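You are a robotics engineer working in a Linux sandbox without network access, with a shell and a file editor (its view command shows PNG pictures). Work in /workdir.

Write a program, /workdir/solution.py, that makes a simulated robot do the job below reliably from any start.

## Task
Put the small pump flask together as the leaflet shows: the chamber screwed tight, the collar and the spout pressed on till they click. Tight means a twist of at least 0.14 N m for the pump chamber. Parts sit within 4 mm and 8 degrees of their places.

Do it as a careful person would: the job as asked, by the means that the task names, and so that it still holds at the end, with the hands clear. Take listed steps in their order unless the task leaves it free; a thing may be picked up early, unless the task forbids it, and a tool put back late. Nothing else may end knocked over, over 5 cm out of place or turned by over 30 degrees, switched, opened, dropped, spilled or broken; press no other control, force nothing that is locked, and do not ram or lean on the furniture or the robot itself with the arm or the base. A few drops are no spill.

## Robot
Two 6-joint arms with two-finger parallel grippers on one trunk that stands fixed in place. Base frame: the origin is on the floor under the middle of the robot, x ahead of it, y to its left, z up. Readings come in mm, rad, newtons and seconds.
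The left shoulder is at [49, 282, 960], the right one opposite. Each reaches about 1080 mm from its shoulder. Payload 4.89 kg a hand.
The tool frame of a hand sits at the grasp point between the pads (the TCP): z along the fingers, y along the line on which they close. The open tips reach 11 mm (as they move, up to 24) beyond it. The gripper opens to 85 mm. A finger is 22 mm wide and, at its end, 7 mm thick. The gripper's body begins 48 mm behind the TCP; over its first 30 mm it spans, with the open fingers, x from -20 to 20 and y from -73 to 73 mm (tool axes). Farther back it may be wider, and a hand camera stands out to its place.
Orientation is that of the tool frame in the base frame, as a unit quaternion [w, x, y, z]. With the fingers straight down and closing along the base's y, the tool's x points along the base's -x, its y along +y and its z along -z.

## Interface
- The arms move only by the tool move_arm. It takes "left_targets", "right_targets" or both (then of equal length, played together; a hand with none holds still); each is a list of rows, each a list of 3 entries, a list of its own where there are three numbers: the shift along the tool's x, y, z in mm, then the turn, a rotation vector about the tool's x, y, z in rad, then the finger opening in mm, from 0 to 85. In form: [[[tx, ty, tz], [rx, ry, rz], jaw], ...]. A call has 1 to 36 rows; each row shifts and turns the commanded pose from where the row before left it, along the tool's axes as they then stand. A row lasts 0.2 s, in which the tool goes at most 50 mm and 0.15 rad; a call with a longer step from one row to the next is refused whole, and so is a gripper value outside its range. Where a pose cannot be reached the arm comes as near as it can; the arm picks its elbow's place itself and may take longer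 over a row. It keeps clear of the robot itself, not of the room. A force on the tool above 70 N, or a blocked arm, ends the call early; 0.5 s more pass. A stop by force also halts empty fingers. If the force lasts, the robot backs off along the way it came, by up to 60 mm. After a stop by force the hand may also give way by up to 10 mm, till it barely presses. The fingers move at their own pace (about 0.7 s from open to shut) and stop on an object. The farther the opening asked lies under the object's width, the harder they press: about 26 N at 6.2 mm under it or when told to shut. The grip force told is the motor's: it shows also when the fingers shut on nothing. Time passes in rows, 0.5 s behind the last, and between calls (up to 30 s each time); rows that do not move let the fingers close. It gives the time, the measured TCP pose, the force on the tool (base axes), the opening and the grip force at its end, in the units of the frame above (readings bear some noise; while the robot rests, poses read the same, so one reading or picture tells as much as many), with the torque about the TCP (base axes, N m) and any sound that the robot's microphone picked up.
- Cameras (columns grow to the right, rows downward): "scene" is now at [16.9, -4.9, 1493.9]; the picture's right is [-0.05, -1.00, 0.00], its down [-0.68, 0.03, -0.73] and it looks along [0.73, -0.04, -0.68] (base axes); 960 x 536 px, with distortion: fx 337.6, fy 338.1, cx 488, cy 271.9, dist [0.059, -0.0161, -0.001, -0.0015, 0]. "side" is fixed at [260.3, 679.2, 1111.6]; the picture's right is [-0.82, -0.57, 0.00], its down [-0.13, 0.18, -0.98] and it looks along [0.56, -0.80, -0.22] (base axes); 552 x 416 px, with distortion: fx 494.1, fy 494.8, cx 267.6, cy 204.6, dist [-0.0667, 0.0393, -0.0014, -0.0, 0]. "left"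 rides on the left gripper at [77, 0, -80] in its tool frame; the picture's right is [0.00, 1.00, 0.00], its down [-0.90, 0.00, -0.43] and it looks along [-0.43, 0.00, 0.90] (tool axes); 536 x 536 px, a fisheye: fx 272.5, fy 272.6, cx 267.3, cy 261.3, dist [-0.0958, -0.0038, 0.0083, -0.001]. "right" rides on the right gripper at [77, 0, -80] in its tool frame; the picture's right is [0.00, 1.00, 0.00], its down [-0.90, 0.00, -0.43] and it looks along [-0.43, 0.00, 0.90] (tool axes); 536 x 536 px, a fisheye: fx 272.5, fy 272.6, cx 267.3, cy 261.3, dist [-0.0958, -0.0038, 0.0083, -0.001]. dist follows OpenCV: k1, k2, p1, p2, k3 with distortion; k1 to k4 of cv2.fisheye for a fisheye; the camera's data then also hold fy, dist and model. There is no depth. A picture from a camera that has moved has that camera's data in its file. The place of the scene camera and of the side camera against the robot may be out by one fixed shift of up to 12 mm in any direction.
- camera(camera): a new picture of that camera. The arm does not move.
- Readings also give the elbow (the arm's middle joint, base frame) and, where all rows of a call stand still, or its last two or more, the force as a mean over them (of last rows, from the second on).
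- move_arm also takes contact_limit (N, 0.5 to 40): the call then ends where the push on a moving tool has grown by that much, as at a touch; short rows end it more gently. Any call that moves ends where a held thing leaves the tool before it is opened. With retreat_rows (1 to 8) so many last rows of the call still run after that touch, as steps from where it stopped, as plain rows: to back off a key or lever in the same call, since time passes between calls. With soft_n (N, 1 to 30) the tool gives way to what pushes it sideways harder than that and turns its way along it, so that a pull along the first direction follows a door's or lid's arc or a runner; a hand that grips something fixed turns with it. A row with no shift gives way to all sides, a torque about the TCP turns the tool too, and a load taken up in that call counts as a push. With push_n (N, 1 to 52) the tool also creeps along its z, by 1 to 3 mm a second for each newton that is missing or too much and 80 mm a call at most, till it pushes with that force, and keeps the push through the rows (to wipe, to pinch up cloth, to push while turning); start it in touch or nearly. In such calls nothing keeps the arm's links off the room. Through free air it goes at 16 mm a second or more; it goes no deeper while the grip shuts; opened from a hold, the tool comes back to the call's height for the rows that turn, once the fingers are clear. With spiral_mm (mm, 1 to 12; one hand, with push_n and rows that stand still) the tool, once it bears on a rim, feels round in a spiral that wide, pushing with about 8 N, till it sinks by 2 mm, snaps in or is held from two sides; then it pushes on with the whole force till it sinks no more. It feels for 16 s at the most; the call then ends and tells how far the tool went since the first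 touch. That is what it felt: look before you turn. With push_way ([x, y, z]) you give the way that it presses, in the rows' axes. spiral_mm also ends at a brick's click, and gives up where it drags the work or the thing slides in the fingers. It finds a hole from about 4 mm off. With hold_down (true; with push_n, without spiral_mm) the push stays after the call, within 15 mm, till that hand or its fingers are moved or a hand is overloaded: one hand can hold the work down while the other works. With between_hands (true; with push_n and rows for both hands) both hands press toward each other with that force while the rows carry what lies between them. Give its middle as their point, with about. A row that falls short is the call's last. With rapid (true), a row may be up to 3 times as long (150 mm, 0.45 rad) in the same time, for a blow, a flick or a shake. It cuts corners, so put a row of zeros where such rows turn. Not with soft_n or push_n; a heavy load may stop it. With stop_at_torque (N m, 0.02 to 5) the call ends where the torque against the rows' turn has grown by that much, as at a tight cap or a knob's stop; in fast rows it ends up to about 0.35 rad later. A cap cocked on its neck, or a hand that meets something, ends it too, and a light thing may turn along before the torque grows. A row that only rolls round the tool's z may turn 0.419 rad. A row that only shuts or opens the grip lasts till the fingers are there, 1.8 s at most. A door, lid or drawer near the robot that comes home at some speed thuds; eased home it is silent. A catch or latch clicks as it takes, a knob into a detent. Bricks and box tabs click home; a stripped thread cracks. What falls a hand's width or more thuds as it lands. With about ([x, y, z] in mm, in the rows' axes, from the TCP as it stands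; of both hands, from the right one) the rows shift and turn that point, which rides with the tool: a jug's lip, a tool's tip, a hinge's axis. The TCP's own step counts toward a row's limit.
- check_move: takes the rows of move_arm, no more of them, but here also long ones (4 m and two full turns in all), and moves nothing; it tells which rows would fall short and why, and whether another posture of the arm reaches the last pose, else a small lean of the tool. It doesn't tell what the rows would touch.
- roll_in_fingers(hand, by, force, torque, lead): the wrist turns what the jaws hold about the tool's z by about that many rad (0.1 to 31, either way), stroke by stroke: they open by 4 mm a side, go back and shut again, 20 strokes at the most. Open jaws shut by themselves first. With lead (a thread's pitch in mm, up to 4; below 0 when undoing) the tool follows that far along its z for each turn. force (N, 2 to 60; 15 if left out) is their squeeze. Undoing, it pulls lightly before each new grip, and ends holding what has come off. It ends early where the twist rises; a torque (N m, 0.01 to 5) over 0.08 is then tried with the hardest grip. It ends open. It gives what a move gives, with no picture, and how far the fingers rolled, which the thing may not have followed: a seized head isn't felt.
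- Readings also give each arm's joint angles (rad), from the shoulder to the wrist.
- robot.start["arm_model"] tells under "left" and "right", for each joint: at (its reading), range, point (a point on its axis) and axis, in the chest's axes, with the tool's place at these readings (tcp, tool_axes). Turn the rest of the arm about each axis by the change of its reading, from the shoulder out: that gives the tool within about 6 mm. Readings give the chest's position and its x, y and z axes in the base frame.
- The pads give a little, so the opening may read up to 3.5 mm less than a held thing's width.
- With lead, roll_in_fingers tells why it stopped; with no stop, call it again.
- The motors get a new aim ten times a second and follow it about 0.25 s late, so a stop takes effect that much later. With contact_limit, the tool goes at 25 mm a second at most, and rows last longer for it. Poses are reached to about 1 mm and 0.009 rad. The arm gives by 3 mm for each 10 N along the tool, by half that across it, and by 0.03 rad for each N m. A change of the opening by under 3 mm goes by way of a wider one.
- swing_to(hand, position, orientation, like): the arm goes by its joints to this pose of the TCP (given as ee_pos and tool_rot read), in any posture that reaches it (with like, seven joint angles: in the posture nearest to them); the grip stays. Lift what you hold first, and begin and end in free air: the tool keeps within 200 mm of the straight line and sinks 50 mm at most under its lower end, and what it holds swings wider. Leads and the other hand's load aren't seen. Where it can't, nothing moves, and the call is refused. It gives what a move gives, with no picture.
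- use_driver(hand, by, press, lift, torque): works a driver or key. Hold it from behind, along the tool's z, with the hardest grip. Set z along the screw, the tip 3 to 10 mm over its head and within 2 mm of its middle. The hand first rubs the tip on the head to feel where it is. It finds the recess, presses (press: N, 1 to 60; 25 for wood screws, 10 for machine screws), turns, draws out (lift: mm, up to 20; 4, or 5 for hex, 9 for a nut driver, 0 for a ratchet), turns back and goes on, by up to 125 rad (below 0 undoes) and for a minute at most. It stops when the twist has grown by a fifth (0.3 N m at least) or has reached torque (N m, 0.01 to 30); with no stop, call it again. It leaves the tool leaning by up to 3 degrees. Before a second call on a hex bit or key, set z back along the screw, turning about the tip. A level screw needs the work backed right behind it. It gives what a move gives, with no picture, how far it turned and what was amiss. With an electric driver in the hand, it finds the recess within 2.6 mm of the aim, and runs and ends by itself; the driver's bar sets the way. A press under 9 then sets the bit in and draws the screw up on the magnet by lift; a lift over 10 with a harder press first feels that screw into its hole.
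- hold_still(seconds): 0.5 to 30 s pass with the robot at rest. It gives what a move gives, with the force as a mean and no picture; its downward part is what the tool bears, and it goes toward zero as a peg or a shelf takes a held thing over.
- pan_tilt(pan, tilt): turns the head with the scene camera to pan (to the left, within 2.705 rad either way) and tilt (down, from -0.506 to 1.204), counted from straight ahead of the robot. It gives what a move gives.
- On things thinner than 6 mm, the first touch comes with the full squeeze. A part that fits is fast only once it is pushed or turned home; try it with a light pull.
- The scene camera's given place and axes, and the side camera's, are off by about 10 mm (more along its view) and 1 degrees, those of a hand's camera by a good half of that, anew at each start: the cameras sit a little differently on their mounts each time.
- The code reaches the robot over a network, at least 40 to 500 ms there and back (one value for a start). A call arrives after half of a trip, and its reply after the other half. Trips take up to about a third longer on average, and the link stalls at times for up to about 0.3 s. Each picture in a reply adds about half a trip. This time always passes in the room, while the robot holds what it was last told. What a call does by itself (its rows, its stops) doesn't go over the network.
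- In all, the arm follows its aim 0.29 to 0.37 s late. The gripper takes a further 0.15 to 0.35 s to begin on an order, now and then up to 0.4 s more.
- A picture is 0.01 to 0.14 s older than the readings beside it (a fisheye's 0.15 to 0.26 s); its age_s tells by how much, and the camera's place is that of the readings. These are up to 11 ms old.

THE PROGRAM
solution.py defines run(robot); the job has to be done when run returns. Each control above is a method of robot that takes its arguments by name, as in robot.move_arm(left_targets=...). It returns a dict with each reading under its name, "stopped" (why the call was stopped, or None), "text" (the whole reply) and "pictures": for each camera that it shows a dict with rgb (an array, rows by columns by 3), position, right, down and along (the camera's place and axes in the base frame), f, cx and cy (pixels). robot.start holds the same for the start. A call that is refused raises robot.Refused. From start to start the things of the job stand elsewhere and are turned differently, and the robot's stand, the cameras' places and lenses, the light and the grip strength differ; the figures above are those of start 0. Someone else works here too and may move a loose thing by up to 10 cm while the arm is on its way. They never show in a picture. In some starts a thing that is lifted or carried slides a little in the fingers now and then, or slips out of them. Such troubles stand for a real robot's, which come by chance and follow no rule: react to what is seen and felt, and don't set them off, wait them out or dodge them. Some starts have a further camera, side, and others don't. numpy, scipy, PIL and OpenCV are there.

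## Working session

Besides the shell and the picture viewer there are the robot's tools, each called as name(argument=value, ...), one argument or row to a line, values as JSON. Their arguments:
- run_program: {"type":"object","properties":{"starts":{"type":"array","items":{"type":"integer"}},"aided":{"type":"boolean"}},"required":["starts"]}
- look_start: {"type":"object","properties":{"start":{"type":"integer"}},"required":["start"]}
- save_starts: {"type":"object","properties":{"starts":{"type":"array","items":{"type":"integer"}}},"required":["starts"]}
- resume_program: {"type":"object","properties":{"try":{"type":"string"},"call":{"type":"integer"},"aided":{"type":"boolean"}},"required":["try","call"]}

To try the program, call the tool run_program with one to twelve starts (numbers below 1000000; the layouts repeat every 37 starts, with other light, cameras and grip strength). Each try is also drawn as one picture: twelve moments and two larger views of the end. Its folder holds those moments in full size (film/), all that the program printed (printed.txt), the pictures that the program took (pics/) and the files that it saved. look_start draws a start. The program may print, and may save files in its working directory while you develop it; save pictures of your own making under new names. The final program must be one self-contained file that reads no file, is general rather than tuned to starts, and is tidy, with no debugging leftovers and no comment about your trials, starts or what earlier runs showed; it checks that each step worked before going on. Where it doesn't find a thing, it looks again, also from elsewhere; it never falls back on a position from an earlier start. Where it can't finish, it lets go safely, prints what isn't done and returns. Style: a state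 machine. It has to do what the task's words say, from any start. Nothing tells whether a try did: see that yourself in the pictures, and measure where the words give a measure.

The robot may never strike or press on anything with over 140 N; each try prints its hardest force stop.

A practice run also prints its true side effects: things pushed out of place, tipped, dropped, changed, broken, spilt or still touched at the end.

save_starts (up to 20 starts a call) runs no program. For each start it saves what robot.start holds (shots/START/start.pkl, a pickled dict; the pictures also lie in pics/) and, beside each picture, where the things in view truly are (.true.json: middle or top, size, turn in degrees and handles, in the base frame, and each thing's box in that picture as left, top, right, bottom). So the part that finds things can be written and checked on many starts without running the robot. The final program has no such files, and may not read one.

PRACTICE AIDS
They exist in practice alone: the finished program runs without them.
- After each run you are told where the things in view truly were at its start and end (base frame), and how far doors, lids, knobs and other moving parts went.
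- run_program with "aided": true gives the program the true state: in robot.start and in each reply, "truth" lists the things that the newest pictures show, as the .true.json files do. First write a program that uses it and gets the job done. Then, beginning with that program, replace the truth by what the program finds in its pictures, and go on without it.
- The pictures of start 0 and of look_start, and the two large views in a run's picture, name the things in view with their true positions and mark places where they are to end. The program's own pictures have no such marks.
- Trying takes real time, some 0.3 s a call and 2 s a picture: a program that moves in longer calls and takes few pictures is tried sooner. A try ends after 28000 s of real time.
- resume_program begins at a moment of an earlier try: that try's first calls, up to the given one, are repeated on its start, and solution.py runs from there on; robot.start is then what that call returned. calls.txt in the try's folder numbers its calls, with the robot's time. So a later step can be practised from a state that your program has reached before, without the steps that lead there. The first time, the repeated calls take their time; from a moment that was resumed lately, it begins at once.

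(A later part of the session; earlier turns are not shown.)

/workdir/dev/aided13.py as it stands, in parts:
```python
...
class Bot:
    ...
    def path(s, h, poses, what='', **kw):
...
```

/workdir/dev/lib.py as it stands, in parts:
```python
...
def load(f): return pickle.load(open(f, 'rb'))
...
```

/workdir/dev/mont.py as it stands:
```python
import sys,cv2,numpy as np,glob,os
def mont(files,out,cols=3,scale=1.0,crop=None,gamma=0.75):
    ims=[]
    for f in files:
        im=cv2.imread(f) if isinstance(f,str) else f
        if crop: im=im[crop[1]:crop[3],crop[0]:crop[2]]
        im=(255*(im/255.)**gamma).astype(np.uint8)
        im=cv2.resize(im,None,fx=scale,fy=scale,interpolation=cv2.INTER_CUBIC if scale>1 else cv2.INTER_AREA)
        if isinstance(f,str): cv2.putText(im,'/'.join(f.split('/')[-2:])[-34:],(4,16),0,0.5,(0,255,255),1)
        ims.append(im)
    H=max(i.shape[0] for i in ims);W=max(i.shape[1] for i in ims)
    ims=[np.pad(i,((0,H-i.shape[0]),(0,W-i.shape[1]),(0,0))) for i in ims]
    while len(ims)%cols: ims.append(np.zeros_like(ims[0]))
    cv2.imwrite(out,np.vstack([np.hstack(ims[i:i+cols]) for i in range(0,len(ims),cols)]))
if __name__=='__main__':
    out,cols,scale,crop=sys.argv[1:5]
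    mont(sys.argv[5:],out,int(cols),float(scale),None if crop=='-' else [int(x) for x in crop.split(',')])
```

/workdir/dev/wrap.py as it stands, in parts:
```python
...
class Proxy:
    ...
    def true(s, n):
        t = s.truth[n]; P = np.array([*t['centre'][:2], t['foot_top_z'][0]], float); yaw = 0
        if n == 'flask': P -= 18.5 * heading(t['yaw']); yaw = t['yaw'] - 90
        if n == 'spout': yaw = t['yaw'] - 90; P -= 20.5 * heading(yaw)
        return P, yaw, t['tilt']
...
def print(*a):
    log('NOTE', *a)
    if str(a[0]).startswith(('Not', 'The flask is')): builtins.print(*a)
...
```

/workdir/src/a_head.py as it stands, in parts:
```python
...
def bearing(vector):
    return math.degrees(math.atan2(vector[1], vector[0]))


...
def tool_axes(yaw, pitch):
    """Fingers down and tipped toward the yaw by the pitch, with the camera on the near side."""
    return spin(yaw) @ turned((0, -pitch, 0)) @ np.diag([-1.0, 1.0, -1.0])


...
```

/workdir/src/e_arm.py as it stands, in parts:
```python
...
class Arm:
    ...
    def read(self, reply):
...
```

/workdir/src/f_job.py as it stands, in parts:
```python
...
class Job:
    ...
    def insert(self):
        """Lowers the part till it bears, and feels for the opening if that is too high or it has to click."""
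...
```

```bash
cd /workdir && for s in 0 11 16; do echo "#### $s"; awk '/^== insert chamber/{p=1} /^== approach valve|^== recover/{if(p)exit} p' runs/017_start$s/log.txt | grep -v " w 8[45]" | cut -c1-130 | head -62; done
```

```text
#### 0
== insert chamber @93
  #94 [210] l 27r contact [844.6, 18.1, 943.4] y-27 p21 F [ 0.7 -0.1  0.8] Tz -0.01 w 58.0 the force on the tool changed by as muc
  #95 [213] l 3r push_n,spiral_,push_wa [844.0, 16.7, 937.3] y-27 p20 F [-0.2  0.4  5.3] Tz 0.02 w 58.0 it sank and bears again, o
== screw chamber @95
  #96 [214] l 1r  [844.0, 16.7, 937.3] y-27 p20 F [ 0.3 -0.1 -1.6] Tz 0.0 w 58.0  
  #99 [220] l 3r  [844.0, 11.9, 938.5] y33 p21 F [ 0.7 -1.   0.1] Tz 0.0 w 58.1  
  #100 [222] l 25r stop_at [844.0, 12.0, 938.5] y32 p20 F [ 0.7 -1.4 -0.5] Tz -0.03 w 58.1 the torque grew by the amount asked; th
  #101 [223] l 5r  [844.0, 11.9, 938.4] y32 p21 F [-0.5  0.   9.9] Tz -0.03 w 58.1  
  #102 [225] l 3r  [843.9, 12.0, 938.4] y31 p21 F [-0.7  0.4 13.1] Tz 0.06 w 58.1  
  #103 [226] l 3r  [843.9, 12.1, 938.3] y29 p21 F [-1.9  1.1 14.8] Tz 0.04 w 58.1  
  #104 [228] l 3r  [843.7, 12.3, 938.3] y27 p21 F [ 1.3  0.3 13.6] Tz 0.03 w 58.1  
  #105 [229] l 3r  [843.8, 12.5, 938.4] y25 p21 F [-1.4 -1.5 12.5] Tz 0.02 w 58.1  
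  #106 [230] l 3r  [843.7, 12.6, 938.4] y23 p21 F [-1.   0.5 14.9] Tz 0.03 w 58.1  
  #107 [232] l 3r  [843.5, 12.7, 938.4] y21 p21 F [ 1.6  0.3 14.6] Tz 0.04 w 58.1  
  #108 [233] l 3r  [843.4, 12.9, 938.4] y19 p21 F [ 1.8  0.2 13.5] Tz 0.03 w 58.1  
  #109 [235] l 3r  [843.4, 13.0, 938.3] y17 p21 F [-1.1  1.1 13.1] Tz 0.02 w 58.1  
  #110 [236] l 2r  [843.4, 13.0, 938.4] y17 p21 F [-0.9  1.2  8.3] Tz 0.04 w 58.1  
  #113 [242] l 3r  [844.6, 12.5, 932.2] y32 p20 F [ 0.2 -1.2  0. ] Tz 0.0 w 56.8  
  #114 [248] l 25r stop_at [847.1, 20.5, 931.5] y-87 p20 F [-2.6  0.6  0.9] Tz 0.05 w 56.8  
  #117 [256] l 3r  [843.6, 13.4, 936.5] y32 p21 F [-1.   1.2  1.8] Tz -0.01 w 57.8  
  #118 [262] l 25r stop_at [847.2, 19.6, 935.3] y-87 p21 F [-3.9  4.6 11.8] Tz -0.01 w 57.8  
  #119 [263] l 2r  [847.0, 19.6, 935.3] y-87 p21 F [-0.9  3.9  6.1] Tz 0.06 w 57.8  
  #122 [273] l 3r  [845.2, 12.9, 932.7] y33 p21 F [-0.9  1.  -0. ] Tz -0.04 w 58.1  
  #123 [279] l 25r stop_at [847.7, 19.0, 931.3] y-87 p20 F [-3.4  1.3  5.3] Tz 0.01 w 58.1  
  #124 [280] l 1r  [847.7, 19.0, 931.4] y-87 p20 F [-1.7  1.5  2.2] Tz 0.04 w 58.1  
  #127 [288] l 3r  [844.0, 12.9, 934.8] y33 p20 F [ 0.9 -0.8  1.3] Tz -0.04 w 56.9  
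  #128 [289] l 25r stop_at [843.9, 12.9, 934.7] y32 p21 F [ 0.3 -0.3  0. ] Tz -0.03 w 56.9 the torque grew by the amount asked; th
  #129 [291] l 5r  [843.9, 12.8, 934.7] y32 p21 F [-1.2  0.9  9.8] Tz 0.0 w 56.9  
  #130 [292] l 3r  [843.8, 13.0, 934.6] y31 p21 F [-0.5  1.  15. ] Tz 0.02 w 56.9  
  #131 [294] l 3r  [843.7, 13.0, 934.6] y29 p21 F [-1.2  1.4 13.8] Tz 0.01 w 56.9  
  #132 [295] l 3r  [843.6, 13.2, 934.6] y27 p21 F [-0.6 -0.5 15.8] Tz 0.03 w 56.9  
  #133 [296] l 3r  [843.5, 13.4, 934.6] y25 p21 F [-0.4 -1.6 13.6] Tz 0.03 w 56.9  
  #134 [298] l 3r  [843.3, 13.5, 934.7] y23 p21 F [ 2.2 -0.2 12.9] Tz 0.02 w 56.9  
  #135 [299] l 3r  [843.3, 13.7, 934.7] y21 p21 F [-0.1 -0.9 13.9] Tz 0.04 w 56.9  
  #136 [300] l 3r  [843.2, 13.8, 934.6] y19 p21 F [-0.9  1.1 14.1] Tz 0.05 w 56.9  
  #137 [302] l 3r  [843.2, 14.0, 934.6] y17 p21 F [-0.3  1.3 13.9] Tz 0.06 w 56.9  
  #138 [303] l 3r  [843.2, 14.0, 934.6] y17 p21 F [0.2 1.3 6.2] Tz 0.03 w 56.9  
  #141 [310] l 3r  [844.5, 13.2, 929.1] y33 p20 F [ 0.  -0.1  0.2] Tz -0.04 w 57.5  
  #142 [311] l 25r stop_at [844.3, 13.5, 929.0] y28 p20 F [1.5 0.8 0.6] Tz -0.03 w 57.5 the torque grew by the amount asked; the 
  #143 [313] l 5r  [844.1, 13.4, 929.0] y28 p21 F [2.7 0.5 9.5] Tz -0.03 w 57.5  
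  #144 [314] l 3r  [844.2, 13.5, 929.0] y26 p21 F [-1.   1.2 12.2] Tz 0.05 w 57.5  
  #145 [316] l 3r  [844.1, 13.6, 928.9] y24 p21 F [-1.4  1.9 13.9] Tz 0.05 w 57.5  
  #146 [317] l 3r  [844.3, 13.8, 928.8] y22 p21 F [-0.9  0.9 13.7] Tz 0.02 w 57.5  
  #147 [319] l 3r  [844.3, 13.9, 928.8] y20 p21 F [-1.1  2.1 14.7] Tz 0.04 w 57.5  
  #148 [320] l 3r  [844.2, 14.1, 928.8] y18 p21 F [-0.7  0.9 12.9] Tz 0.03 w 57.5  
  #149 [321] l 3r  [844.1, 14.2, 928.7] y16 p21 F [-0.   0.6 14.7] Tz 0.02 w 57.5  
  #150 [323] l 3r  [844.1, 14.3, 928.7] y14 p21 F [-0.6  0.7 13.8] Tz 0.05 w 57.5  
  #151 [324] l 3r  [843.8, 14.5, 928.6] y12 p21 F [-0.2 -0.2 14.3] Tz 0.04 w 57.5  
  #152 [326] l 3r  [843.8, 14.5, 928.7] y12 p21 F [-0.3  0.3  7.2] Tz 0.01 w 57.5  
  #155 [332] l 3r  [844.9, 13.6, 927.6] y33 p20 F [ 0.9 -0.6  0.1] Tz -0.02 w 57.9  
  #156 [333] l 26r stop_at [843.4, 12.1, 927.7] y29 p20 F [ 1.7 -2.   0.5] Tz -0.01 w 57.9 the torque grew by the amount asked; th
  #157 [335] l 5r  [843.5, 12.0, 927.6] y29 p20 F [ 0.1 -0.1  9.8] Tz -0.05 w 57.9  
  #158 [337] l 3r  [843.3, 12.1, 927.6] y27 p21 F [-0.3  0.4 13.9] Tz 0.04 w 57.9  
  #159 [338] l 3r  [843.3, 12.2, 927.5] y25 p21 F [-0.8 -0.1 14.1] Tz 0.04 w 57.9  
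  #160 [339] l 3r  [843.2, 12.4, 927.5] y23 p21 F [ 0.  -2.3 13. ] Tz 0.04 w 57.9  
  #161 [341] l 3r  [843.2, 12.4, 927.5] y22 p21 F [-0.5 -0.  12.9] Tz 0.04 w 57.9  
  #162 [342] l 3r  [843.2, 12.5, 927.4] y20 p21 F [-0.7  0.7 13.4] Tz 0.04 w 57.9  
  #163 [344] l 3r  [843.1, 12.7, 927.2] y17 p21 F [ 2.1  0.4 15.1] Tz 0.0 w 57.9  
  #164 [345] l 3r  [843.0, 12.8, 927.2] y15 p21 F [ 3.7 -1.6 13.4] Tz -0.02 w 57.9  
  #165 [346] l 3r  [843.1, 12.9, 927.2] y13 p21 F [-0.7  0.8 12.9] Tz 0.0 w 57.9  
  #166 [348] l 2r  [843.1, 12.9, 927.2] y13 p21 F [-1.1  0.2  6.5] Tz 0.02 w 57.9  
  #169 [353] l 3r  [844.1, 12.7, 926.5] y33 p20 F [ 0.7 -1.   0.2] Tz 0.02 w 57.9  
#### 11
== insert chamber @93
  #94 [269] l 27r contact [816.0, 12.7, 937.1] y-29 p20 F [ 0.6 -1.8  0.2] Tz -0.01 w 57.2 the force on the tool changed by as muc
== screw chamber @94
  #97 [276] l 3r  [815.3, 5.7, 937.4] y32 p20 F [-0.3  0.4  1.1] Tz 0.02 w 58.1  
  #98 [281] l 26r stop_at [815.9, 14.4, 936.9] y-41 p20 F [-1.1 -1.5  3.2] Tz -0.05 w 58.1 the torque grew by the amount asked; th
  #99 [282] l 4r  [815.9, 14.4, 936.8] y-41 p20 F [-3.3  0.5  8.9] Tz -0.02 w 58.1  
  #100 [284] l 3r  [815.9, 14.6, 936.7] y-43 p21 F [-1.   1.3 13.3] Tz 0.04 w 58.1  
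  #101 [286] l 3r  [816.2, 14.8, 936.7] y-45 p21 F [-1.4  1.5 13.2] Tz 0.0 w 58.1  
  #102 [287] l 3r  [816.2, 15.0, 936.8] y-47 p21 F [ 0.6 -0.4 13.4] Tz 0.0 w 58.1  
  #103 [289] l 3r  [816.4, 15.2, 936.8] y-49 p21 F [ 2.1 -1.5 13.1] Tz 0.04 w 58.1  
  #104 [291] l 3r  [816.6, 15.3, 936.8] y-51 p21 F [ 1.1  0.1 13.1] Tz 0.05 w 58.1  
  #105 [292] l 3r  [816.8, 15.5, 936.7] y-53 p21 F [-2.1  0.4 15.2] Tz 0.02 w 58.1  
  #106 [294] l 3r  [817.0, 15.6, 936.7] y-55 p21 F [ 1.1  0.4 12.9] Tz 0.06 w 58.1  
  #107 [296] l 3r  [817.2, 15.8, 936.6] y-57 p21 F [ 1.2  0.5 14.3] Tz 0.07 w 58.1  
  #108 [297] l 3r  [817.3, 15.7, 936.7] y-57 p21 F [-1.1  0.3  8.4] Tz 0.01 w 58.1  
  #111 [306] l 3r  [813.9, 6.0, 931.8] y32 p20 F [ 0.6 -1.5  0.3] Tz -0.05 w 57.9  
  #112 [312] l 25r stop_at [819.7, 17.6, 930.4] y-88 p20 F [0.8 2.  2.7] Tz 0.01 w 57.9  
  #113 [314] l 1r  [820.1, 17.2, 930.6] y-88 p20 F [ 0.1  0.6 -0.2] Tz 0.01 w 57.9  
  #116 [324] l 3r  [815.6, 6.5, 934.9] y31 p20 F [ 0.1 -0.   0. ] Tz 0.01 w 57.1  
  #117 [327] l 25r stop_at [814.4, 9.3, 934.6] y2 p20 F [0.  0.3 1.5] Tz 0.01 w 57.1 the torque grew by the amount asked; the 
  #118 [329] l 4r  [814.4, 9.3, 934.5] y1 p21 F [-0.8  0.7 10.2] Tz 0.03 w 57.1  
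  #119 [330] l 3r  [814.4, 9.5, 934.5] y-0 p21 F [-0.6  0.8 11.8] Tz 0.03 w 57.1  
  #120 [332] l 3r  [814.4, 9.6, 934.5] y-2 p21 F [-1.2  0.4 14.5] Tz 0.05 w 57.1  
  #121 [334] l 3r  [814.4, 9.8, 934.5] y-4 p21 F [-2.   0.5 12.9] Tz 0.03 w 57.1  
  #122 [335] l 3r  [814.4, 9.9, 934.5] y-6 p21 F [ 1.8  0.1 14.2] Tz 0.02 w 57.1  
  #123 [337] l 3r  [814.4, 10.1, 934.4] y-8 p21 F [-1.   0.2 14.8] Tz 0.06 w 57.1  
  #124 [339] l 3r  [814.3, 10.3, 934.4] y-10 p21 F [ 1.8  0.7 15.2] Tz 0.03 w 57.1  
  #125 [340] l 3r  [814.5, 10.3, 934.4] y-12 p21 F [-0.6  0.6 13.5] Tz 0.04 w 57.1  
  #126 [342] l 3r  [814.5, 10.6, 934.4] y-15 p21 F [-0.1 -1.2 13.4] Tz 0.05 w 57.1  
  #127 [344] l 3r  [814.6, 10.6, 934.4] y-15 p21 F [-0.2 -1.6  6.2] Tz 0.01 w 57.1  
  #130 [352] l 3r  [814.2, 7.0, 930.9] y32 p19 F [ 0.7 -1.9  1.5] Tz 0.0 w 57.3  
  #131 [353] l 25r stop_at [814.3, 6.7, 930.8] y32 p20 F [ 0.3 -1.7  0.1] Tz -0.01 w 57.3 the torque grew by the amount asked; the
  #132 [355] l 5r  [814.3, 6.5, 930.7] y32 p20 F [-0.7 -0.1 10.1] Tz -0.01 w 57.3  
  #133 [357] l 3r  [814.1, 6.7, 930.7] y30 p20 F [-1.1  0.7 13.6] Tz 0.03 w 57.3  
  #134 [359] l 3r  [814.0, 6.8, 930.6] y28 p20 F [ 1.7  1.1 13.4] Tz 0.01 w 57.3  
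  #135 [360] l 3r  [813.9, 7.1, 930.6] y26 p20 F [-1.3  1.3 13.8] Tz 0.01 w 57.3  
  #136 [362] l 3r  [813.8, 7.3, 930.6] y24 p20 F [-0.6 -1.  13.2] Tz 0.04 w 57.3  
  #137 [364] l 3r  [813.7, 7.5, 930.6] y22 p20 F [-0.5 -0.4 14.9] Tz 0.02 w 57.3  
  #138 [365] l 3r  [813.6, 7.5, 930.7] y20 p20 F [-0.6 -1.  12.6] Tz 0.04 w 57.3  
  #139 [367] l 3r  [813.5, 7.7, 930.6] y18 p20 F [-0.8 -1.1 15.1] Tz -0.01 w 57.3  
  #140 [368] l 3r  [813.4, 8.0, 930.6] y16 p20 F [-1.2 -1.4 15.7] Tz 0.03 w 57.3  
  #141 [370] l 3r  [813.4, 7.9, 930.6] y16 p20 F [ 0.9 -0.3  6.5] Tz -0.02 w 57.3  
  #144 [377] l 3r  [814.6, 6.8, 929.3] y32 p19 F [ 0.2 -0.3 -0. ] Tz -0.02 w 57.8  
  #145 [378] l 26r stop_at [814.4, 6.7, 929.2] y32 p20 F [-0.9 -0.2  0.2] Tz 0.0 w 57.8 the torque grew by the amount asked; the 
  #146 [380] l 5r  [814.4, 6.9, 929.3] y32 p20 F [-1.5  1.2 10. ] Tz -0.02 w 57.8  
  #147 [382] l 3r  [814.3, 7.1, 929.2] y30 p20 F [-0.7  0.5 13.2] Tz -0.01 w 57.8  
  #148 [383] l 3r  [814.1, 7.3, 929.2] y28 p20 F [ 2.3 -1.3 13.2] Tz 0.01 w 57.8  
  #149 [385] l 3r  [814.1, 7.4, 929.2] y26 p20 F [-1.2  1.7 14.1] Tz 0.05 w 57.8  
  #150 [387] l 3r  [814.0, 7.5, 929.2] y24 p20 F [-1.2  0.1 14.8] Tz 0.05 w 57.8  
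  #151 [388] l 3r  [813.9, 7.7, 929.1] y22 p20 F [-0.3 -0.2 13.1] Tz 0.0 w 57.8  
  #152 [390] l 3r  [813.8, 7.9, 929.1] y20 p20 F [-1.2 -0.7 12.6] Tz 0.02 w 57.8  
  #153 [392] l 3r  [813.6, 8.1, 929.1] y18 p20 F [-1.5  1.2 15.3] Tz 0.04 w 57.8  
  #154 [393] l 3r  [813.4, 8.4, 929.1] y16 p20 F [ 2.  -0.9 14.8] Tz 0.0 w 57.8  
  #155 [395] l 3r  [813.4, 8.4, 929.1] y16 p20 F [ 2.7 -1.8  8. ] Tz -0.01 w 57.8  
  #158 [402] l 3r  [814.5, 6.5, 929.1] y32 p19 F [-1.7  0.4  1.3] Tz 0.0 w 57.8  
  #159 [404] l 25r stop_at [814.1, 6.7, 928.9] y30 p20 F [ 1.6 -0.9 -0.7] Tz -0.01 w 57.8 the torque grew by the amount asked; the
  #160 [406] l 5r  [814.1, 6.6, 928.9] y30 p20 F [-1.   1.5 11.5] Tz -0.02 w 57.8  
  #161 [408] l 3r  [814.1, 6.8, 929.1] y29 p20 F [-1.8  1.7 13.6] Tz 0.03 w 57.8  
  #162 [409] l 3r  [814.1, 7.0, 929.0] y27 p20 F [-1.9  1.7 15.4] Tz 0.02 w 57.8  
  #163 [411] l 3r  [814.0, 7.2, 929.0] y25 p20 F [-2.5  1.8 12.1] Tz 0.07 w 57.8  
  #164 [413] l 3r  [813.4, 7.5, 928.8] y22 p20 F [ 2.4 -0.8 12.6] Tz 0.02 w 57.8  
  #165 [414] l 3r  [813.4, 7.8, 928.8] y20 p20 F [-1.3 -0.5 14.3] Tz 0.04 w 57.8  
#### 16
== insert chamber @93
  #94 [232] l 28r contact [830.4, 14.9, 942.1] y-28 p20 F [ 0.7  0.8 -0.6] Tz 0.02 w 57.6 the force on the tool changed by as much
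  #95 [250] l 3r push_n,spiral_,push_wa [832.0, 16.5, 936.5] y-28 p21 F [-0.1 -0.4  6.3] Tz -0.05 w 57.6  {'the left tool went sin
== screw chamber @95
  #96 [251] l 1r  [832.6, 17.0, 937.0] y-28 p21 F [-1.  -4.1  4.3] Tz -0.06 w 57.6  
  #99 [259] l 3r  [831.0, 12.2, 934.9] y33 p21 F [ 0.7 -1.6  1.5] Tz 0.0 w 58.0  
  #100 [260] l 26r stop_at [831.0, 11.7, 934.4] y32 p21 F [ 1.8 -1.5  0.3] Tz -0.05 w 58.0 the torque grew by the amount asked; th
  #101 [262] l 5r  [831.4, 11.3, 933.9] y32 p21 F [ 3.5 -1.7  9.4] Tz -0.01 w 58.0  
  #102 [263] l 3r  [831.6, 11.3, 933.7] y30 p21 F [-0.1  0.2 12.7] Tz 0.01 w 58.0  
  #103 [265] l 3r  [831.6, 11.5, 933.6] y29 p21 F [-0.3 -1.6 13.6] Tz 0.0 w 58.0  
  #104 [266] l 3r  [831.6, 11.5, 933.3] y27 p21 F [-1.4  0.6 13.5] Tz 0.01 w 58.0  
  #105 [268] l 3r  [831.6, 11.8, 931.9] y24 p21 F [-0.8  0.2 10.5] Tz -0.02 w 58.0  
  #106 [269] l 3r  [831.6, 11.9, 931.9] y23 p21 F [-1.8 -0.  11.5] Tz 0.01 w 58.0  
  #107 [270] l 3r  [831.4, 12.1, 930.3] y21 p21 F [ 1.5 -0.3 12.8] Tz -0.04 w 58.0  
  #108 [272] l 3r  [831.3, 12.4, 930.2] y18 p21 F [ 1.9 -2.6 13. ] Tz 0.02 w 58.0  
  #109 [273] l 3r  [831.3, 12.4, 930.1] y17 p21 F [-1.3 -0.2 13.5] Tz 0.01 w 58.0  
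  #110 [275] l 3r  [831.4, 12.4, 930.1] y16 p21 F [-1.7 -1.   7.1] Tz 0.05 w 58.0  
  #113 [282] l 3r  [829.7, 11.0, 931.6] y32 p20 F [ 0.6 -0.9  1.7] Tz -0.04 w 57.6  
  #114 [288] l 26r stop_at [839.3, 19.1, 931.4] y-87 p21 F [-1.7  2.9  4.9] Tz 0.01 w 57.4  
  #115 [289] l 1r  [839.6, 19.5, 931.3] y-88 p21 F [-1.2  2.7  2.7] Tz -0.01 w 57.4  
  #118 [298] l 3r  [830.7, 10.4, 934.2] y32 p21 F [-1.1  0.9  0.2] Tz 0.01 w 58.1  
  #119 [304] l 25r stop_at [840.3, 18.5, 933.9] y-88 p21 F [-0.9  4.4 10.4] Tz 0.02 w 58.1  
  #120 [305] l 2r  [839.8, 18.5, 933.9] y-88 p21 F [1.3 2.6 4.6] Tz 0.06 w 58.1  
  #123 [315] l 3r  [830.1, 10.7, 931.8] y32 p20 F [ 0.5 -1.7  0.2] Tz -0.02 w 57.3  
  #124 [322] l 25r stop_at [839.2, 19.4, 932.7] y-87 p21 F [2.6 4.2 9.5] Tz 0.07 w 57.3  
  #125 [323] l 2r  [839.0, 18.3, 932.6] y-87 p21 F [1.8 3.5 5.2] Tz 0.04 w 57.3  
  #128 [331] l 3r  [829.6, 9.9, 931.1] y32 p20 F [ 0.7 -1.2  1. ] Tz -0.01 w 57.2  
  #129 [337] l 25r stop_at [839.4, 20.2, 930.3] y-87 p21 F [ 1.2  4.7 11.3] Tz 0.06 w 57.2  
  #130 [339] l 2r  [839.5, 19.3, 930.4] y-87 p21 F [2.4 2.5 3.6] Tz 0.02 w 57.2  
  #133 [348] l 3r  [829.8, 10.0, 930.2] y32 p21 F [ 0.4 -1.7  0.2] Tz -0.01 w 58.0  
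  #134 [354] l 25r stop_at [839.9, 20.7, 930.2] y-88 p21 F [1.4 3.7 7.9] Tz 0.07 w 58.0  
  #135 [355] l 2r  [839.8, 20.2, 930.3] y-87 p21 F [1.9 3.9 3.8] Tz 0.04 w 58.0  
  #138 [363] l 3r  [828.2, 9.3, 928.1] y32 p21 F [ 0.5 -1.7  1.1] Tz -0.04 w 57.1  
  #139 [365] l 25r stop_at [830.8, 12.6, 928.4] y18 p21 F [-1.6 -2.7  0. ] Tz -0.03 w 57.1 the torque grew by the amount asked; th
  #140 [367] l 5r  [829.9, 12.0, 928.1] y18 p21 F [-5.3 -1.3 10.5] Tz 0.04 w 57.1  
  #141 [369] l 3r  [828.6, 11.9, 927.4] y16 p21 F [-5.7 -1.2 12.1] Tz 0.02 w 57.1  
  #142 [370] l 3r  [828.3, 12.4, 925.6] y14 p21 F [-4.8 -0.1 10.7] Tz 0.03 w 57.1  
  #143 [372] l 3r  [827.8, 13.0, 925.5] y12 p21 F [-1.6 -0.8 11.9] Tz 0.01 w 57.1  
  #144 [373] l 3r  [827.7, 13.5, 925.3] y10 p21 F [-2.9  2.1 13.5] Tz 0.1 w 57.1  
  #145 [375] l 3r  [827.6, 14.0, 925.1] y8 p22 F [-2.2  2.1 12.9] Tz 0.08 w 57.1  
  #146 [376] l 3r  [827.8, 14.8, 924.9] y6 p22 F [-2.8  2.1 13.8] Tz 0.06 w 57.1  
  #147 [378] l 3r  [827.5, 15.4, 923.2] y4 p22 F [0.9 0.8 9.8] Tz 0.02 w 57.1  
  #148 [379] l 3r  [827.5, 15.9, 923.2] y2 p21 F [ 0.2  0.3 13.9] Tz 0.04 w 57.1  
  #149 [381] l 3r  [827.3, 16.0, 923.1] y2 p21 F [ 0.1 -0.6  9. ] Tz 0.03 w 57.1  
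  #152 [387] l 3r  [830.9, 9.5, 926.2] y32 p20 F [ 0.6 -1.6  1.1] Tz -0.02 w 57.3  
  #153 [393] l 25r stop_at [839.4, 20.7, 927.4] y-87 p21 F [1.7 3.6 7.6] Tz 0.04 w 57.3  
  #154 [394] l 2r  [838.8, 20.4, 927.6] y-87 p21 F [1.6 2.9 7.3] Tz 0.05 w 57.3  
  #157 [403] l 3r  [829.1, 10.6, 927.5] y32 p20 F [ 0.8 -1.9  1.3] Tz -0.05 w 58.1  
  #158 [409] l 25r stop_at [840.5, 18.6, 926.9] y-87 p21 F [0.5 2.4 8.2] Tz 0.05 w 58.1  
  #159 [410] l 2r  [840.4, 18.1, 927.0] y-87 p20 F [0.9 3.  5.3] Tz 0.07 w 58.1  
  #162 [420] l 3r  [830.3, 9.8, 927.3] y32 p20 F [ 1.1 -1.4  1.7] Tz 0.02 w 57.1  
NOTE [420] MOVED flask [843.0, -1.0, 818.0] -94.0 -> [821.0, 4.0, 817.0] 173.0 0
  #163 [426] l 25r stop_at [838.2, 17.3, 923.1] y-87 p21 F [0.4 0.6 3.2] Tz 0.29 w 57.5  
  #164 [427] l 1r  [838.2, 17.3, 923.1] y-87 p21 F [0.5 0.  1.3] Tz 0.26 w 57.5  
  #167 [435] l 3r  [831.7, 11.7, 931.8] y32 p21 F [ 1.5 -3.   2.9] Tz 0.0 w 58.6  
  #168 [436] l 25r stop_at [832.3, 9.5, 929.7] y32 p21 F [ 0.9 -2.1 -2.9] Tz -0.03 w 57.6 the torque grew by the amount asked; the
  #169 [438] l 5r  [832.8, 8.6, 929.2] y32 p21 F [ 2.  -3.9  7.6] Tz 0.01 w 57.6  
  #170 [439] l 3r  [832.0, 7.6, 928.4] y30 p21 F [ 1.9 -5.8 11.6] Tz -0.04 w 57.3  
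  #171 [441] l 3r  [832.2, 6.8, 928.0] y28 p21 F [ 0.3 -5.9 11.5] Tz 0.02 w 57.3  
  #172 [442] l 3r  [831.8, 5.1, 927.2] y26 p21 F [-1.3 -6.3 13.1] Tz 0.01 w 57.3  
  #173 [444] l 3r  [830.5, 5.3, 926.7] y24 p21 F [-2.3 -5.6 12.7] Tz 0.02 w 57.3  
  #174 [445] l 3r  [830.1, 5.8, 924.5] y22 p21 F [-3.8 -4.1 12.1] Tz 0.02 w 57.3  
```

```bash
cd /workdir && for s in 10 12 13 14 16; do echo "#### $s"; grep -m1 -B9 -A1 "met something" runs/017_start$s/log.txt | cut -c1-190; done; python - <<'E'
import re
print(open('/workdir/runs/017_start13/calls.txt').read()[-200:])
E
```

```text
#### 10
  #446 [960] r 1r  [837.9, 13.1, 1023.4] y29 p20 F [0.9 0.7 0.6] Tz 0.06 w 67.2  
  #447 [964] r 16r  [599.6, -329.3, 1062.9] y-0 p10 F [-0.3 -0.7 -0.1] Tz 0.03 w 67.2  
  #449 [968] l 15r  [720.6, -25.3, 1023.2] y-62 p20 F [ 0.4 -0.4  0.2] Tz 0.01 w 35.3  
  #450 pic 079_spout_approach
     seek spout 0.52 [725.6 -33.8 740. ] y118
     seek flask 0.41 [843.1  16.3 740. ] y73
  #452 [971] l 3r  [720.7, -24.1, 1024.1] y-62 p20 F [0.1 0.1 0.3] Tz 0.0 w 35.3  
  #453 [979] l 36r contact [720.3, -22.8, 851.0] y-62 p20 F [-0.9  0.3  1.1] Tz 0.03 w 35.3 the force on the tool changed by as much 
   -> flask err [0.5 1.  0. ] y1 spout err [ 0.3  0.5 -0. ] y1 cpu 2
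NOTE spout: the hand met something on its way
== recover spout @453
#### 12
  #79 [216] l 7r  [871.6, 220.8, 1094.8] y-14 p20 F [ 0.   0.6 -0.9] Tz 0.03 w 16.0  
  #80 [218] l 11r  [902.9, 11.9, 1093.5] y-25 p20 F [-1.1  0.   0.1] Tz 0.0 w 16.0  {'left hand out of reach, approached as far as the arm can': 'row 8 (row 8: joint 3 at its end (1 is at th
  #81 pic 026_siphon_carry
     seek flask 0.40 [914.4 -23.2 740. ] y167
   -> flask err [-0.4 -0.3  0. ] y-1 siphon err [ 3.  -2.4  0.6] cpu 1
== aim siphon @81
  #82 [220] l 4r  [902.5, 8.3, 1092.7] y-26 p20 F [-0.1  0.6 -0.3] Tz 0.0 w 16.0  {'left hand out of reach, approached as far as the arm can': 'row 1 (row 1: joint 3 at its end (1 is at the 
  #83 [223] l 32r contact [903.9, 2.1, 1057.0] y-26 p20 F [0.5 0.  0. ] Tz 0.02 w 16.0 the force on the tool changed by as much 
   -> flask err [-0.4 -0.3  0. ] y-1 siphon err [ 3.3 -3.3  0.1] cpu 0
NOTE siphon: the hand met something on its way
== recover siphon @83
#### 13
  #504 [1152] l 3r  [748.7, -1.6, 1023.8] y-90 p20 F [-0.2 -0.  -0.2] Tz -0.01 w 35.2  
  #505 [1160] l 36r contact [748.4, -0.6, 848.7] y-90 p20 F [-0.5 -1.3  0.6] Tz 0.02 w 35.2  
  #506 [1163] l 6r contact [748.9, -0.6, 830.0] y-90 p20 F [-0.2 -0.1 -0.4] Tz 0.01 w 35.2  
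  #507 pic 081_spout_approach
     seek spout 0.34 [748.1 -13.6 740. ] y89
   -> flask err [ 0.7 -0.1  0. ] y-0 spout err [ 0.5  0.9 -0. ] y0 cpu 11
== grasp spout @507
  #508 [1168] l 8r contact [749.2, -1.9, 814.3] y-90 p20 F [-0.4 -0.5  1. ] Tz 0.01 w 35.2 the force on the tool changed by as much 
   -> flask err [ 0.7 -0.1  0. ] y-0 spout err [ 0.5  0.9 -0. ] y0 cpu 0
NOTE spout: the hand met something on its way
== recover spout @508
#### 14
     seek flask 0.55 [842.9   7.2 740. ] y168
  #103 [245] l 3r  [920.2, 110.6, 975.5] y-20 p20 F [ 0.   0.  -0.1] Tz 0.01 w 72.0  
  #104 [252] l 29r contact [918.0, 111.9, 842.9] y-20 p20 F [ 0.   0.3 -0.3] Tz -0.01 w 72.0  
  #105 pic 032_chamber_approach
     seek chamber 0.49 [924.2 108.9 740. ] y-0
   -> flask err [-1.3 -0.8  0. ] y1 chamber err [ 0.2 -0.1 -0. ] cpu 2
== grasp chamber @105
  #106 [254] l 8r contact [919.5, 110.6, 820.6] y-20 p20 F [ 0.4  0.7 -1.1] Tz 0.0 w 72.0 the force on the tool changed by as much 
   -> flask err [-1.3 -0.8  0. ] y1 chamber err [ 0.2 -0.1 -0. ] cpu 0
NOTE chamber: the hand met something on its way
== recover chamber @106
#### 16
  #315 [749] r 1r  [826.6, 4.4, 1024.2] y29 p21 F [0.6 0.2 0.2] Tz 0.03 w 66.9  
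  #316 [753] r 16r  [597.6, -330.3, 1061.9] y0 p10 F [-0.1 -0.4 -0. ] Tz 0.03 w 66.9  
  #318 [757] l 16r  [740.2, -48.8, 1023.8] y-78 p20 F [ 0.3 -0.6  0.3] Tz 0.04 w 34.5  
  #319 pic 057_spout_approach
     seek spout 0.33 [741.7 -58.  740. ] y106
     seek flask 0.38 [832.8   7.7 740. ] y73
  #321 [762] l 3r  [738.6, -47.4, 1023.7] y-74 p20 F [-0.1  0.1  0.1] Tz 0.03 w 34.5  
  #322 [770] l 36r contact [738.2, -47.1, 850.6] y-74 p20 F [-0.7 -0.2 -0.2] Tz 0.03 w 34.4 the force on the tool changed by as much 
   -> flask err [1.2 0.4 0. ] y1 spout err [ 0.4  0.1 -0. ] y4 cpu 3
NOTE spout: the hand met something on its way
== recover spout @322
a
713 1838.7 s check_move
714 1840.2 s move_arm
715 1848.3 s move_arm
716 1850.5 s move_arm
717 1850.8 s camera
718 1853.9 s move_arm
719 1856.0 s move_arm
720 1859.1 s move_arm
721 1863.1 s move_arm
```

```bash
cd /workdir && ls shots | head -30 | tr '\n' ' '; cat > dev/ik.py <<'E'
import sys; sys.path.insert(0,'/workdir/dev')
exec(open('/workdir/dev/lib.py').read())
st = load(sorted(glob.glob('/workdir/shots/*/start.pkl'))[0])
M = st['arm_model']
if __name__=='__main__':
    print(M['left']); print(st['chest position'])
E
python dev/ik.py; python - <<'E'
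import json,glob
for s in range(20):
    for f in glob.glob(f'/workdir/shots/{s}/*.true.json')+glob.glob(f'/workdir/shots/{s}/pics/*.true.json'):
        d=json.load(open(f))
        L=[t for t in (d if isinstance(d,list) else d.get('things',[])) if 'leaflet' in t['name']]
        if L: print(s,[(t['name'],t.get('centre') or t.get('middle'),t['size'],t.get('yaw'),t.get('tilt')) for t in L]); break
E
```

```text
0 1 10 11 12 13 14 15 16 17 18 19 2 3 37 38 39 4 40 41 42 43 44 5 6 7 8 9 {'at': [0.07732, 0.26826, 0.0, 1.47899, 1.74742, 1.5708, 0.07697], 'range': [[-2.96706, 2.96706], [-1.65806, 1.95477], [0.0, 0.0], [0.03491, 2.86234], [-1.15192, 4.76475], [-2.96706, 2.96706], [-3.05433, 3.05433]], 'point': [[60.0, 420.0, 0.0], [49.3, 282.4, 0.0], [49.3, 282.4, 0.0], [171.8, 404.3, 409.8], [556.5, 374.5, 341.0], [546.7, 247.9, 341.0], [646.4, 240.2, 241.0]], 'axis': [[0.0, 0.0, -1.0], [0.0772, 0.997, 0.0], [0.0, 0.0, 0.0], [0.0772, 0.997, 0.0], [-0.0772, -0.997, 0.0], [0.997, -0.0772, 0.0001], [-0.0001, 0.0001, 1.0]], 'slides': [False, False, False, False, False, False, False], 'tcp': [646.4, 240.1, 98.9], 'tool_axes': [[-1.0, 0.0004, -0.0001], [0.0004, 1.0, -0.0001], [0.0001, -0.0001, -1.0]]}
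[0.1, 0.1, 959.7]
0 [('flask leaflet', [1026.0, 114.0, 883.0], [420.0, 145.0, 287.0], -87.0, 0)]
```

```bash
cd /workdir && cat >> dev/ik.py <<'E'
def fk(side,q):
    m=M[side]; P=np.array(m['tcp'],float); A=np.array(m['tool_axes']).T
    for i in reversed(range(7)):
        if i==2: continue
        R=Rotation.from_rotvec(np.array(m['axis'][i])*(q[i]-m['at'][i])).as_matrix(); o=np.array(m['point'][i]); P=o+R@(P-o); A=R@A
    return P+(0,0,959.7),A
def ik(side,P,A):
    m=M[side]; idx=[0,1,3,4,5,6]; lo=np.array(m['range'])[idx,0]; hi=np.array(m['range'])[idx,1]
    def f(x):
        q=np.zeros(7); q[idx]=x; p,a=fk(side,q); return np.r_[p-P,300*Rotation.from_matrix(a@A.T).as_rotvec()]
    r=least_squares(f,np.array(m['at'])[idx],bounds=(lo,hi)); return np.linalg.norm(r.fun),r.x
if __name__=='__main__':
  for z in (770,940,1030,1093):
    for pitch in (0,20,30,40):
        row=[]
        for y in (-60,0,60,150):
            lo,hi=700,1150
            for _ in range(7):
                x=(lo+hi)/2; P=np.array([x,y,z]); e,q=ik('left',P,tool_axes(bearing(P-(60,420,0)),pitch))
                if e<0.5 and q[2]>0.15: lo=x
                else: hi=x
            row.append(int(lo))
        print(z,pitch,row)
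E
OMP_NUM_THREADS=1 python dev/ik.py | tail -16; grep -ho "flask leaflet[^;]*" runs/*/*.txt 2>/dev/null | sort | uniq | head; python - <<'E'
import pickle,glob
E
```

```text
770 0 [847, 879, 907, 939]
770 20 [935, 967, 991, 1023]
770 30 [970, 1002, 1026, 1055]
770 40 [995, 1026, 1048, 1076]
940 0 [812, 847, 875, 910]
940 20 [914, 946, 974, 1002]
940 30 [960, 988, 1012, 1041]
940 40 [991, 1019, 1044, 1072]
1030 0 [773, 812, 840, 879]
1030 20 [886, 917, 946, 977]
1030 30 [935, 963, 991, 1019]
1030 40 [974, 1002, 1026, 1058]
1093 0 [738, 777, 808, 847]
1093 20 [858, 893, 917, 953]
1093 30 [910, 942, 967, 998]
1093 40 [953, 984, 1009, 1037]
flask leaflet', 'centre': [1026.0, 114.0, 883.0], 'size': [420.0, 145.0, 287.0], 'yaw': -87.0, 'tilt': 0, 'foot_top_z': [740.0, 1027.0]}, {'name': 'wooden siphon holder', 'centre': [855.0, 241.0, 770.0], 'size': [70.0, 70.0, 60.0], 'yaw': -97.0, 'tilt': 0, 'foot_top_z': [740.0, 800.0]}, {'name': 'wooden valve holder', 'centre': [774.0, 205.0, 748.0], 'size': [40.0, 40.0, 16.0], 'yaw': -95.0, 'tilt': 0, 'foot_top_z': [740.0, 756.0]}], 'pictures': {}}
flask leaflet', 'centre': [1026.0, 114.0, 883.0], 'size': [420.0, 145.0, 287.0], 'yaw': -87.0, 'tilt': 0, 'foot_top_z': [740.0, 1027.0]}]
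```

```bash
cd /workdir && for s in 13 18 19; do echo "#### $s"; grep -m1 -B12 -A4 "slipped" runs/017_start$s/log.txt | grep -v "pic \|seek" | cut -c1-190; done; echo; grep -m1 -B10 -A3 "bellows: the fingers" runs/017_start10/log.txt | cut -c1-190; for s in 13 18; do grep -A60 -m1 slipped runs/017_start$s/log.txt | grep "MOVED\|seek collar\|collar err" | cut -c1-200; done
```

```text
#### 13
  #443 [981] r 7r contact [889.2, -228.4, 818.5] y13 p20 F [-0.3  0.3 -0.1] Tz 0.01 w 72.1  
   -> flask err [-1.   0.3  0. ] y0 collar err [ 0.1  0.4 -0. ] cpu 2
== grasp collar @444
  #445 [984] r 7r contact [889.5, -230.7, 797.0] y13 p20 F [-0.2  0.1 -0.2] Tz 0.02 w 72.1  
  #446 [988] r 13r contact [888.2, -228.7, 766.3] y13 p20 F [-0.   0.   0.3] Tz -0.03 w 72.1  
  #447 [990] r 3r  [888.6, -229.0, 766.5] y13 p20 F [-0.1 -0.  -0. ] Tz 0.0 w 57.6  
  #449 [993] r 5r  [888.6, -228.8, 781.9] y13 p20 F [-0.4 -0.6  2.2] Tz -0.02 w 56.8  
  #450 [994] r 5r  [888.2, -228.9, 788.9] y13 p20 F [-0.1  0.1  0.3] Tz -0.01 w 3.8 the held thing left the tool; the comman 
   -> flask err [-1.   0.3  0. ] y0 cpu 0
NOTE collar: it slipped out of the fingers
== recover collar @450
  #451 [996] r 3r  [888.4, -229.0, 788.4] y13 p20 F [ 0.  -0.   0.1] Tz 0.01 w 67.5  
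  #452 [1000] r 15r contact [887.9, -229.1, 832.5] y13 p20 F [-0.3  0.1  0.6] Tz -0.01 w 67.5  
== survey collar @452
#### 18
== grasp collar @476
  #477 [942] r 8r contact [898.2, -231.4, 795.2] y13 p20 F [-0.2  0.3 -0.1] Tz 0.01 w 71.9  
  #478 [945] r 12r contact [898.9, -233.0, 767.8] y13 p20 F [-0.2  0.2  0.1] Tz 0.0 w 71.9  
  #479 [948] r 3r  [898.8, -233.0, 768.0] y13 p20 F [-0.  -0.1  0.2] Tz 0.0 w 57.6  
  #481 [950] r 5r  [899.1, -232.0, 781.7] y13 p20 F [0.9 0.4 0.2] Tz 0.0 w 57.6  
  #482 [952] r 5r  [896.7, -232.8, 826.4] y13 p20 F [-0.4 -0.2  1.1] Tz -0.04 w 57.6  
   -> flask err [ 0.1  0.6 -0. ] y-0 collar err [1.3 0.6 0.4] cpu 0
== carry collar @482
  #483 [954] r 11r  [899.7, -231.9, 1026.8] y13 p20 F [0.8 0.1 1.4] Tz -0.01 w 57.6  
  #484 [956] r 11r  [889.8, -87.6, 1027.5] y22 p20 F [0.2 0.  0. ] Tz 0.01 w 0.2 the held thing left the tool; the comman {'heard': 'thud'}
   -> flask err [ 0.1  0.6 -0. ] y-0 cpu 0
NOTE collar: it slipped out of the fingers
== recover collar @484
  #485 [959] r 3r  [889.7, -88.8, 1027.5] y22 p20 F [ 0.  -0.1  0. ] Tz -0.01 w 67.0  
  #486 [962] r 15r contact [890.1, -88.9, 1072.2] y22 p20 F [ 0.   0.3 -0.2] Tz -0.02 w 67.0  
== survey collar @486
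#### 19
== grasp spout @495
  #496 [947] l 8r contact [701.5, -13.5, 802.1] y-99 p20 F [ 0.1 -0.   0.1] Tz -0.01 w 35.1  
  #497 [950] l 13r contact [701.6, -14.6, 772.2] y-98 p21 F [ 0.2 -0.  -0.2] Tz 0.01 w 35.1  
  #498 [952] l 3r  [701.6, -14.6, 772.3] y-98 p21 F [-0.1  0.   0.1] Tz -0.02 w 20.9  
  #500 [954] l 5r  [701.6, -14.7, 787.3] y-98 p21 F [-0.3  0.8  1.2] Tz -0.01 w 20.9  
  #501 [955] l 5r  [701.6, -14.6, 831.0] y-98 p21 F [-0.3  0.9 -0.4] Tz 0.02 w 20.9  
   -> flask err [0.9 0.5 0. ] y1 spout err [ 0.2  0.3 -0.3] y0 cpu 0
== carry spout @501
  #502 [958] l 11r  [700.8, -15.7, 1032.6] y-98 p21 F [-0.8 -0.4  0.1] Tz 0.0 w 10.1  {'heard': 'thud'}
  #503 [959] l 9r  [725.1, -2.8, 1033.4] y-103 p20 F [-0.3 -0.7  0.1] Tz 0.0 w 0.0 the held thing left the tool; the comman {'heard': 'thud'}
   -> flask err [0.9 0.5 0. ] y1 cpu 0
NOTE spout: it slipped out of the fingers
== recover spout @503
  #504 [961] l 3r  [725.4, -2.4, 1032.6] y-103 p20 F [ 0.1 -0.1 -0. ] Tz 0.01 w 30.1  
  #505 [964] l 15r contact [725.5, -2.2, 1077.6] y-103 p20 F [ 0.2  0.7 -0.6] Tz 0.0 w 30.1  
== survey spout @505

  #342 [718] r 3r  [787.3, -136.6, 1000.3] y21 p20 F [ 0.2 -0.1 -0.1] Tz 0.0 w 63.2  
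  #343 [726] r 34r contact [786.6, -137.0, 842.9] y22 p20 F [-0.1 -0.1  0. ] Tz 0.0 w 63.2  
  #344 pic 052_bellows_approach
     seek bellows 0.52 [ 792.6 -134.2  740. ] y0
   -> flask err [-0.5  0.7 -0. ] y1 bellows err [-0.4  0.8  0. ] cpu 2
== grasp bellows @344
  #345 [728] r 8r contact [786.8, -136.1, 817.5] y21 p20 F [ 0.  -0.1 -0.1] Tz 0.04 w 63.2  
  #346 [732] r 12r contact [787.3, -135.6, 787.5] y21 p20 F [0.2 0.  0.1] Tz 0.0 w 63.2  
  #347 [734] r 3r  [787.3, -135.7, 787.4] y21 p20 F [-0.2 -0.   0. ] Tz -0.01 w 0.1  
   -> flask err [-0.5  0.7 -0. ] y1 bellows err [-86.4  13.8   0. ] cpu 0
NOTE bellows: the fingers did not get hold of it
== recover bellows @347
  #348 [736] r 3r  [787.3, -135.7, 787.5] y21 p20 F [ 0.1 -0.1 -0.1] Tz 0.0 w 58.0  
  #349 [740] r 15r contact [787.3, -135.7, 832.4] y21 p20 F [-0.7 -0.2  0.1] Tz 0.0 w 58.0  
     seek collar 0.45 [ 895.1 -232.6  740. ] y0
   -> flask err [ 0.  -0.2  0. ] y0 collar err [0.1 0.4 0. ] spout err [ 0.2 -0.1 -0. ] y0 cpu 52
     seek collar 0.57 [ 895. -233.  740.] y0
     seek collar 0.48 [ 895.  -232.6  740. ] y0
   -> flask err [-0.8  0.4  0. ] y0 collar err [-0.   0.4 -0. ] cpu 2
   -> flask err [-0.8  0.4  0. ] y0 collar err [1.4 0.6 0.3] cpu 0
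   -> flask err [0.1 0.  0. ] y-0 collar err [0.4 1.2 0.3] cpu 2
     seek collar 0.26 [909.3 375.1 740. ] y0
   -> flask err [1.2 0.1 0. ] y0 collar err [ -6.7 444.1   5. ] tilt 90 spout err [ 0.3 -0.7 -0. ] y0 cpu 46
     seek collar 0.39 [911.2 375.4 740. ] y0
     seek collar 0.29 [911.  375.9 740. ] y0
   -> flask err [ 2.1 -1.8  0. ] y0 collar err [ -5.  444.9   5. ] tilt 90 cpu 2
   -> flask err [ 2.1 -1.8  0. ] y0 collar err [ -5.  444.9   5. ] tilt 90 cpu 0
```

```bash
cd /workdir && for s in 11 15; do echo "#### $s"; grep -A400 -m1 "come tight" runs/017_start$s/log.txt | grep "^==\|seek flask\|seek chamber\|NOTE\|pic.*\(check\|approach\)\|->" | cut -c1-130 | head -24; done; grep -B6 -A2 -m1 "spout: it is not home" runs/017_start19/log.txt | cut -c1-150;  grep -B6 -A2 -m1 "spout: it is not home" runs/017_start16/log.txt | cut -c1-150; grep -h "seek flask" runs/017_*/log.txt | awk '{print $3}' | sort | uniq -c | awk '{printf "%s:%s ",$2,$1}'
```

```text
#### 11
NOTE chamber: it does not come tight
== recover chamber @236
== survey chamber @238
     seek flask 0.26 [820.6  10.4 740. ] y-173
     seek chamber 0.25 [ 844.5 -223.1  740. ] y0
   -> flask err [0.9 0.  0. ] y-0 plunger err [-0.1 -0.   0. ] valve err [-0.6  0.1 -0. ] bellows err [-0.   0.6  0. ] chamber err
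== approach chamber @257
  #261 pic 034_chamber_approach
     seek chamber 0.45 [ 849.4 -228.6  740. ] y0
     seek flask 0.16 [820.2  11.2 740. ] y-173
   -> chamber err [  29.4 -238.6 -145. ] cpu 2
NOTE chamber: the flask is not where it was
== recover chamber @261
== survey chamber @263
     seek flask 0.26 [820.6  10.2 740. ] y-173
     seek chamber 0.24 [ 844.5 -223.5  740. ] y0
   -> flask err [ 0.9 -0.2  0. ] y-0 plunger err [-0.2 -0.   0. ] valve err [-0.8  0.1 -0. ] bellows err [0.  0.4 0. ] chamber err
== approach chamber @280
  #284 pic 043_chamber_approach
     seek chamber 0.43 [ 849.1 -229.2  740. ] y-0
     seek flask 0.18 [820.5  11.3 740. ] y-173
   -> chamber err [  29.1 -239.2 -145. ] cpu 1
NOTE chamber: the flask is not where it was
== recover chamber @284
#### 15
NOTE chamber: it does not come tight
== recover chamber @233
== survey chamber @235
     seek flask 0.25 [818.2  10.6 740. ] y179
     seek chamber 0.29 [ 898.2 -215.8  740. ] y0
   -> flask err [-0.5  0.2  0. ] y1 plunger err [-1.1 -0.5 -0. ] valve err [ 0.2  0.3 -0. ] bellows err [ 0.8 -0.1  0. ] chamber e
== approach chamber @254
  #258 pic 034_chamber_approach
     seek chamber 0.43 [ 905.2 -220.3  740. ] y-0
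     seek flask 0.21 [817.3  11.5 740. ] y179
   -> flask err [-1.4  1.   0. ] y1 chamber err [  86.2 -231.3 -145. ] cpu 1
NOTE chamber: things have moved
== recover chamber @258
== survey chamber @260
     seek flask 0.24 [818.2  10.7 740. ] y179
     seek chamber 0.27 [ 898.3 -215.6  740. ] y0
   -> flask err [-0.4  0.2  0. ] y1 plunger err [-0.8 -0.5 -0. ] valve err [ 0.2  0.4 -0. ] bellows err [ 0.7 -0.2  0. ] chamber e
== approach chamber @277
  #281 pic 043_chamber_approach
     seek chamber 0.46 [ 905.5 -220.7  740. ] y-0
     seek flask 0.18 [817.3  11.8 740. ] y179
   -> chamber err [  86.5 -231.7 -145. ] cpu 1
NOTE chamber: the flask is not where it was
== recover chamber @281
  #524 [1029] l 13r  [898.8, 52.6, 1024.2] y-24 p20 F [0.3 0.1 0.5] Tz 0.02 w 85.2  
== check spout @524
  #525 pic 080_spout_check
     seek flask 0.38 [869.7  18.5 740. ] y49
     seek spout 0.23 [891.   51.7 880. ] y-10
   -> flask err [-0.2  0.6  0. ] y0 spout err [655.3 642.3 882. ] y43 tilt 90 TRUE [-634.3 -608.5 -742. ] 90 flask yaw 139.0 cpu 3
NOTE spout: it is not home
== recover spout @525
  #526 [1033] l 3r  [898.7, 52.6, 1024.1] y-24 p20 F [ 0.   0.1 -0.2] Tz 0.0 w 85.2  
  #390 [996] l 12r  [847.4, 47.9, 1022.8] y-25 p20 F [ 0.1 -0.  -0.1] Tz 0.01 w 85.1  
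== check spout @390
  #391 pic 082_spout_check
     seek flask 0.37 [832.    6.7 740. ] y72
     seek spout 0.28 [839.7  48.3 880. ] y-35
   -> flask err [ 0.4 -0.6  0. ] y-0 spout err [ 98.5 106.3 140. ] y-137 TRUE [-90.3 -65.3   0. ] 0 flask yaw 162.0 cpu 3
NOTE spout: it is not home
== recover spout @391
  #392 [1001] l 3r  [847.4, 47.9, 1022.9] y-25 p20 F [ 0.1  0.  -0.1] Tz -0.05 w 85.1  
0.15:1 0.16:1 0.17:1 0.18:4 0.19:4 0.20:1 0.21:2 0.24:5 0.25:9 0.26:6 0.27:1 0.30:4 0.31:3 0.32:6 0.33:6 0.34:9 0.35:9 0.36:18 0.37:22 0.38:22 0.39:24 0.40:20 0.41:31 0.42:30 0.43:16 0.44:28 0.45:25 0.46:23 0.47:12 0.48:12 0.49:12 0.50:15 0.51:16 0.52:6 0.53:6 0.54:12 0.55:2 0.56:9 0.57:5 0.59:2 
```

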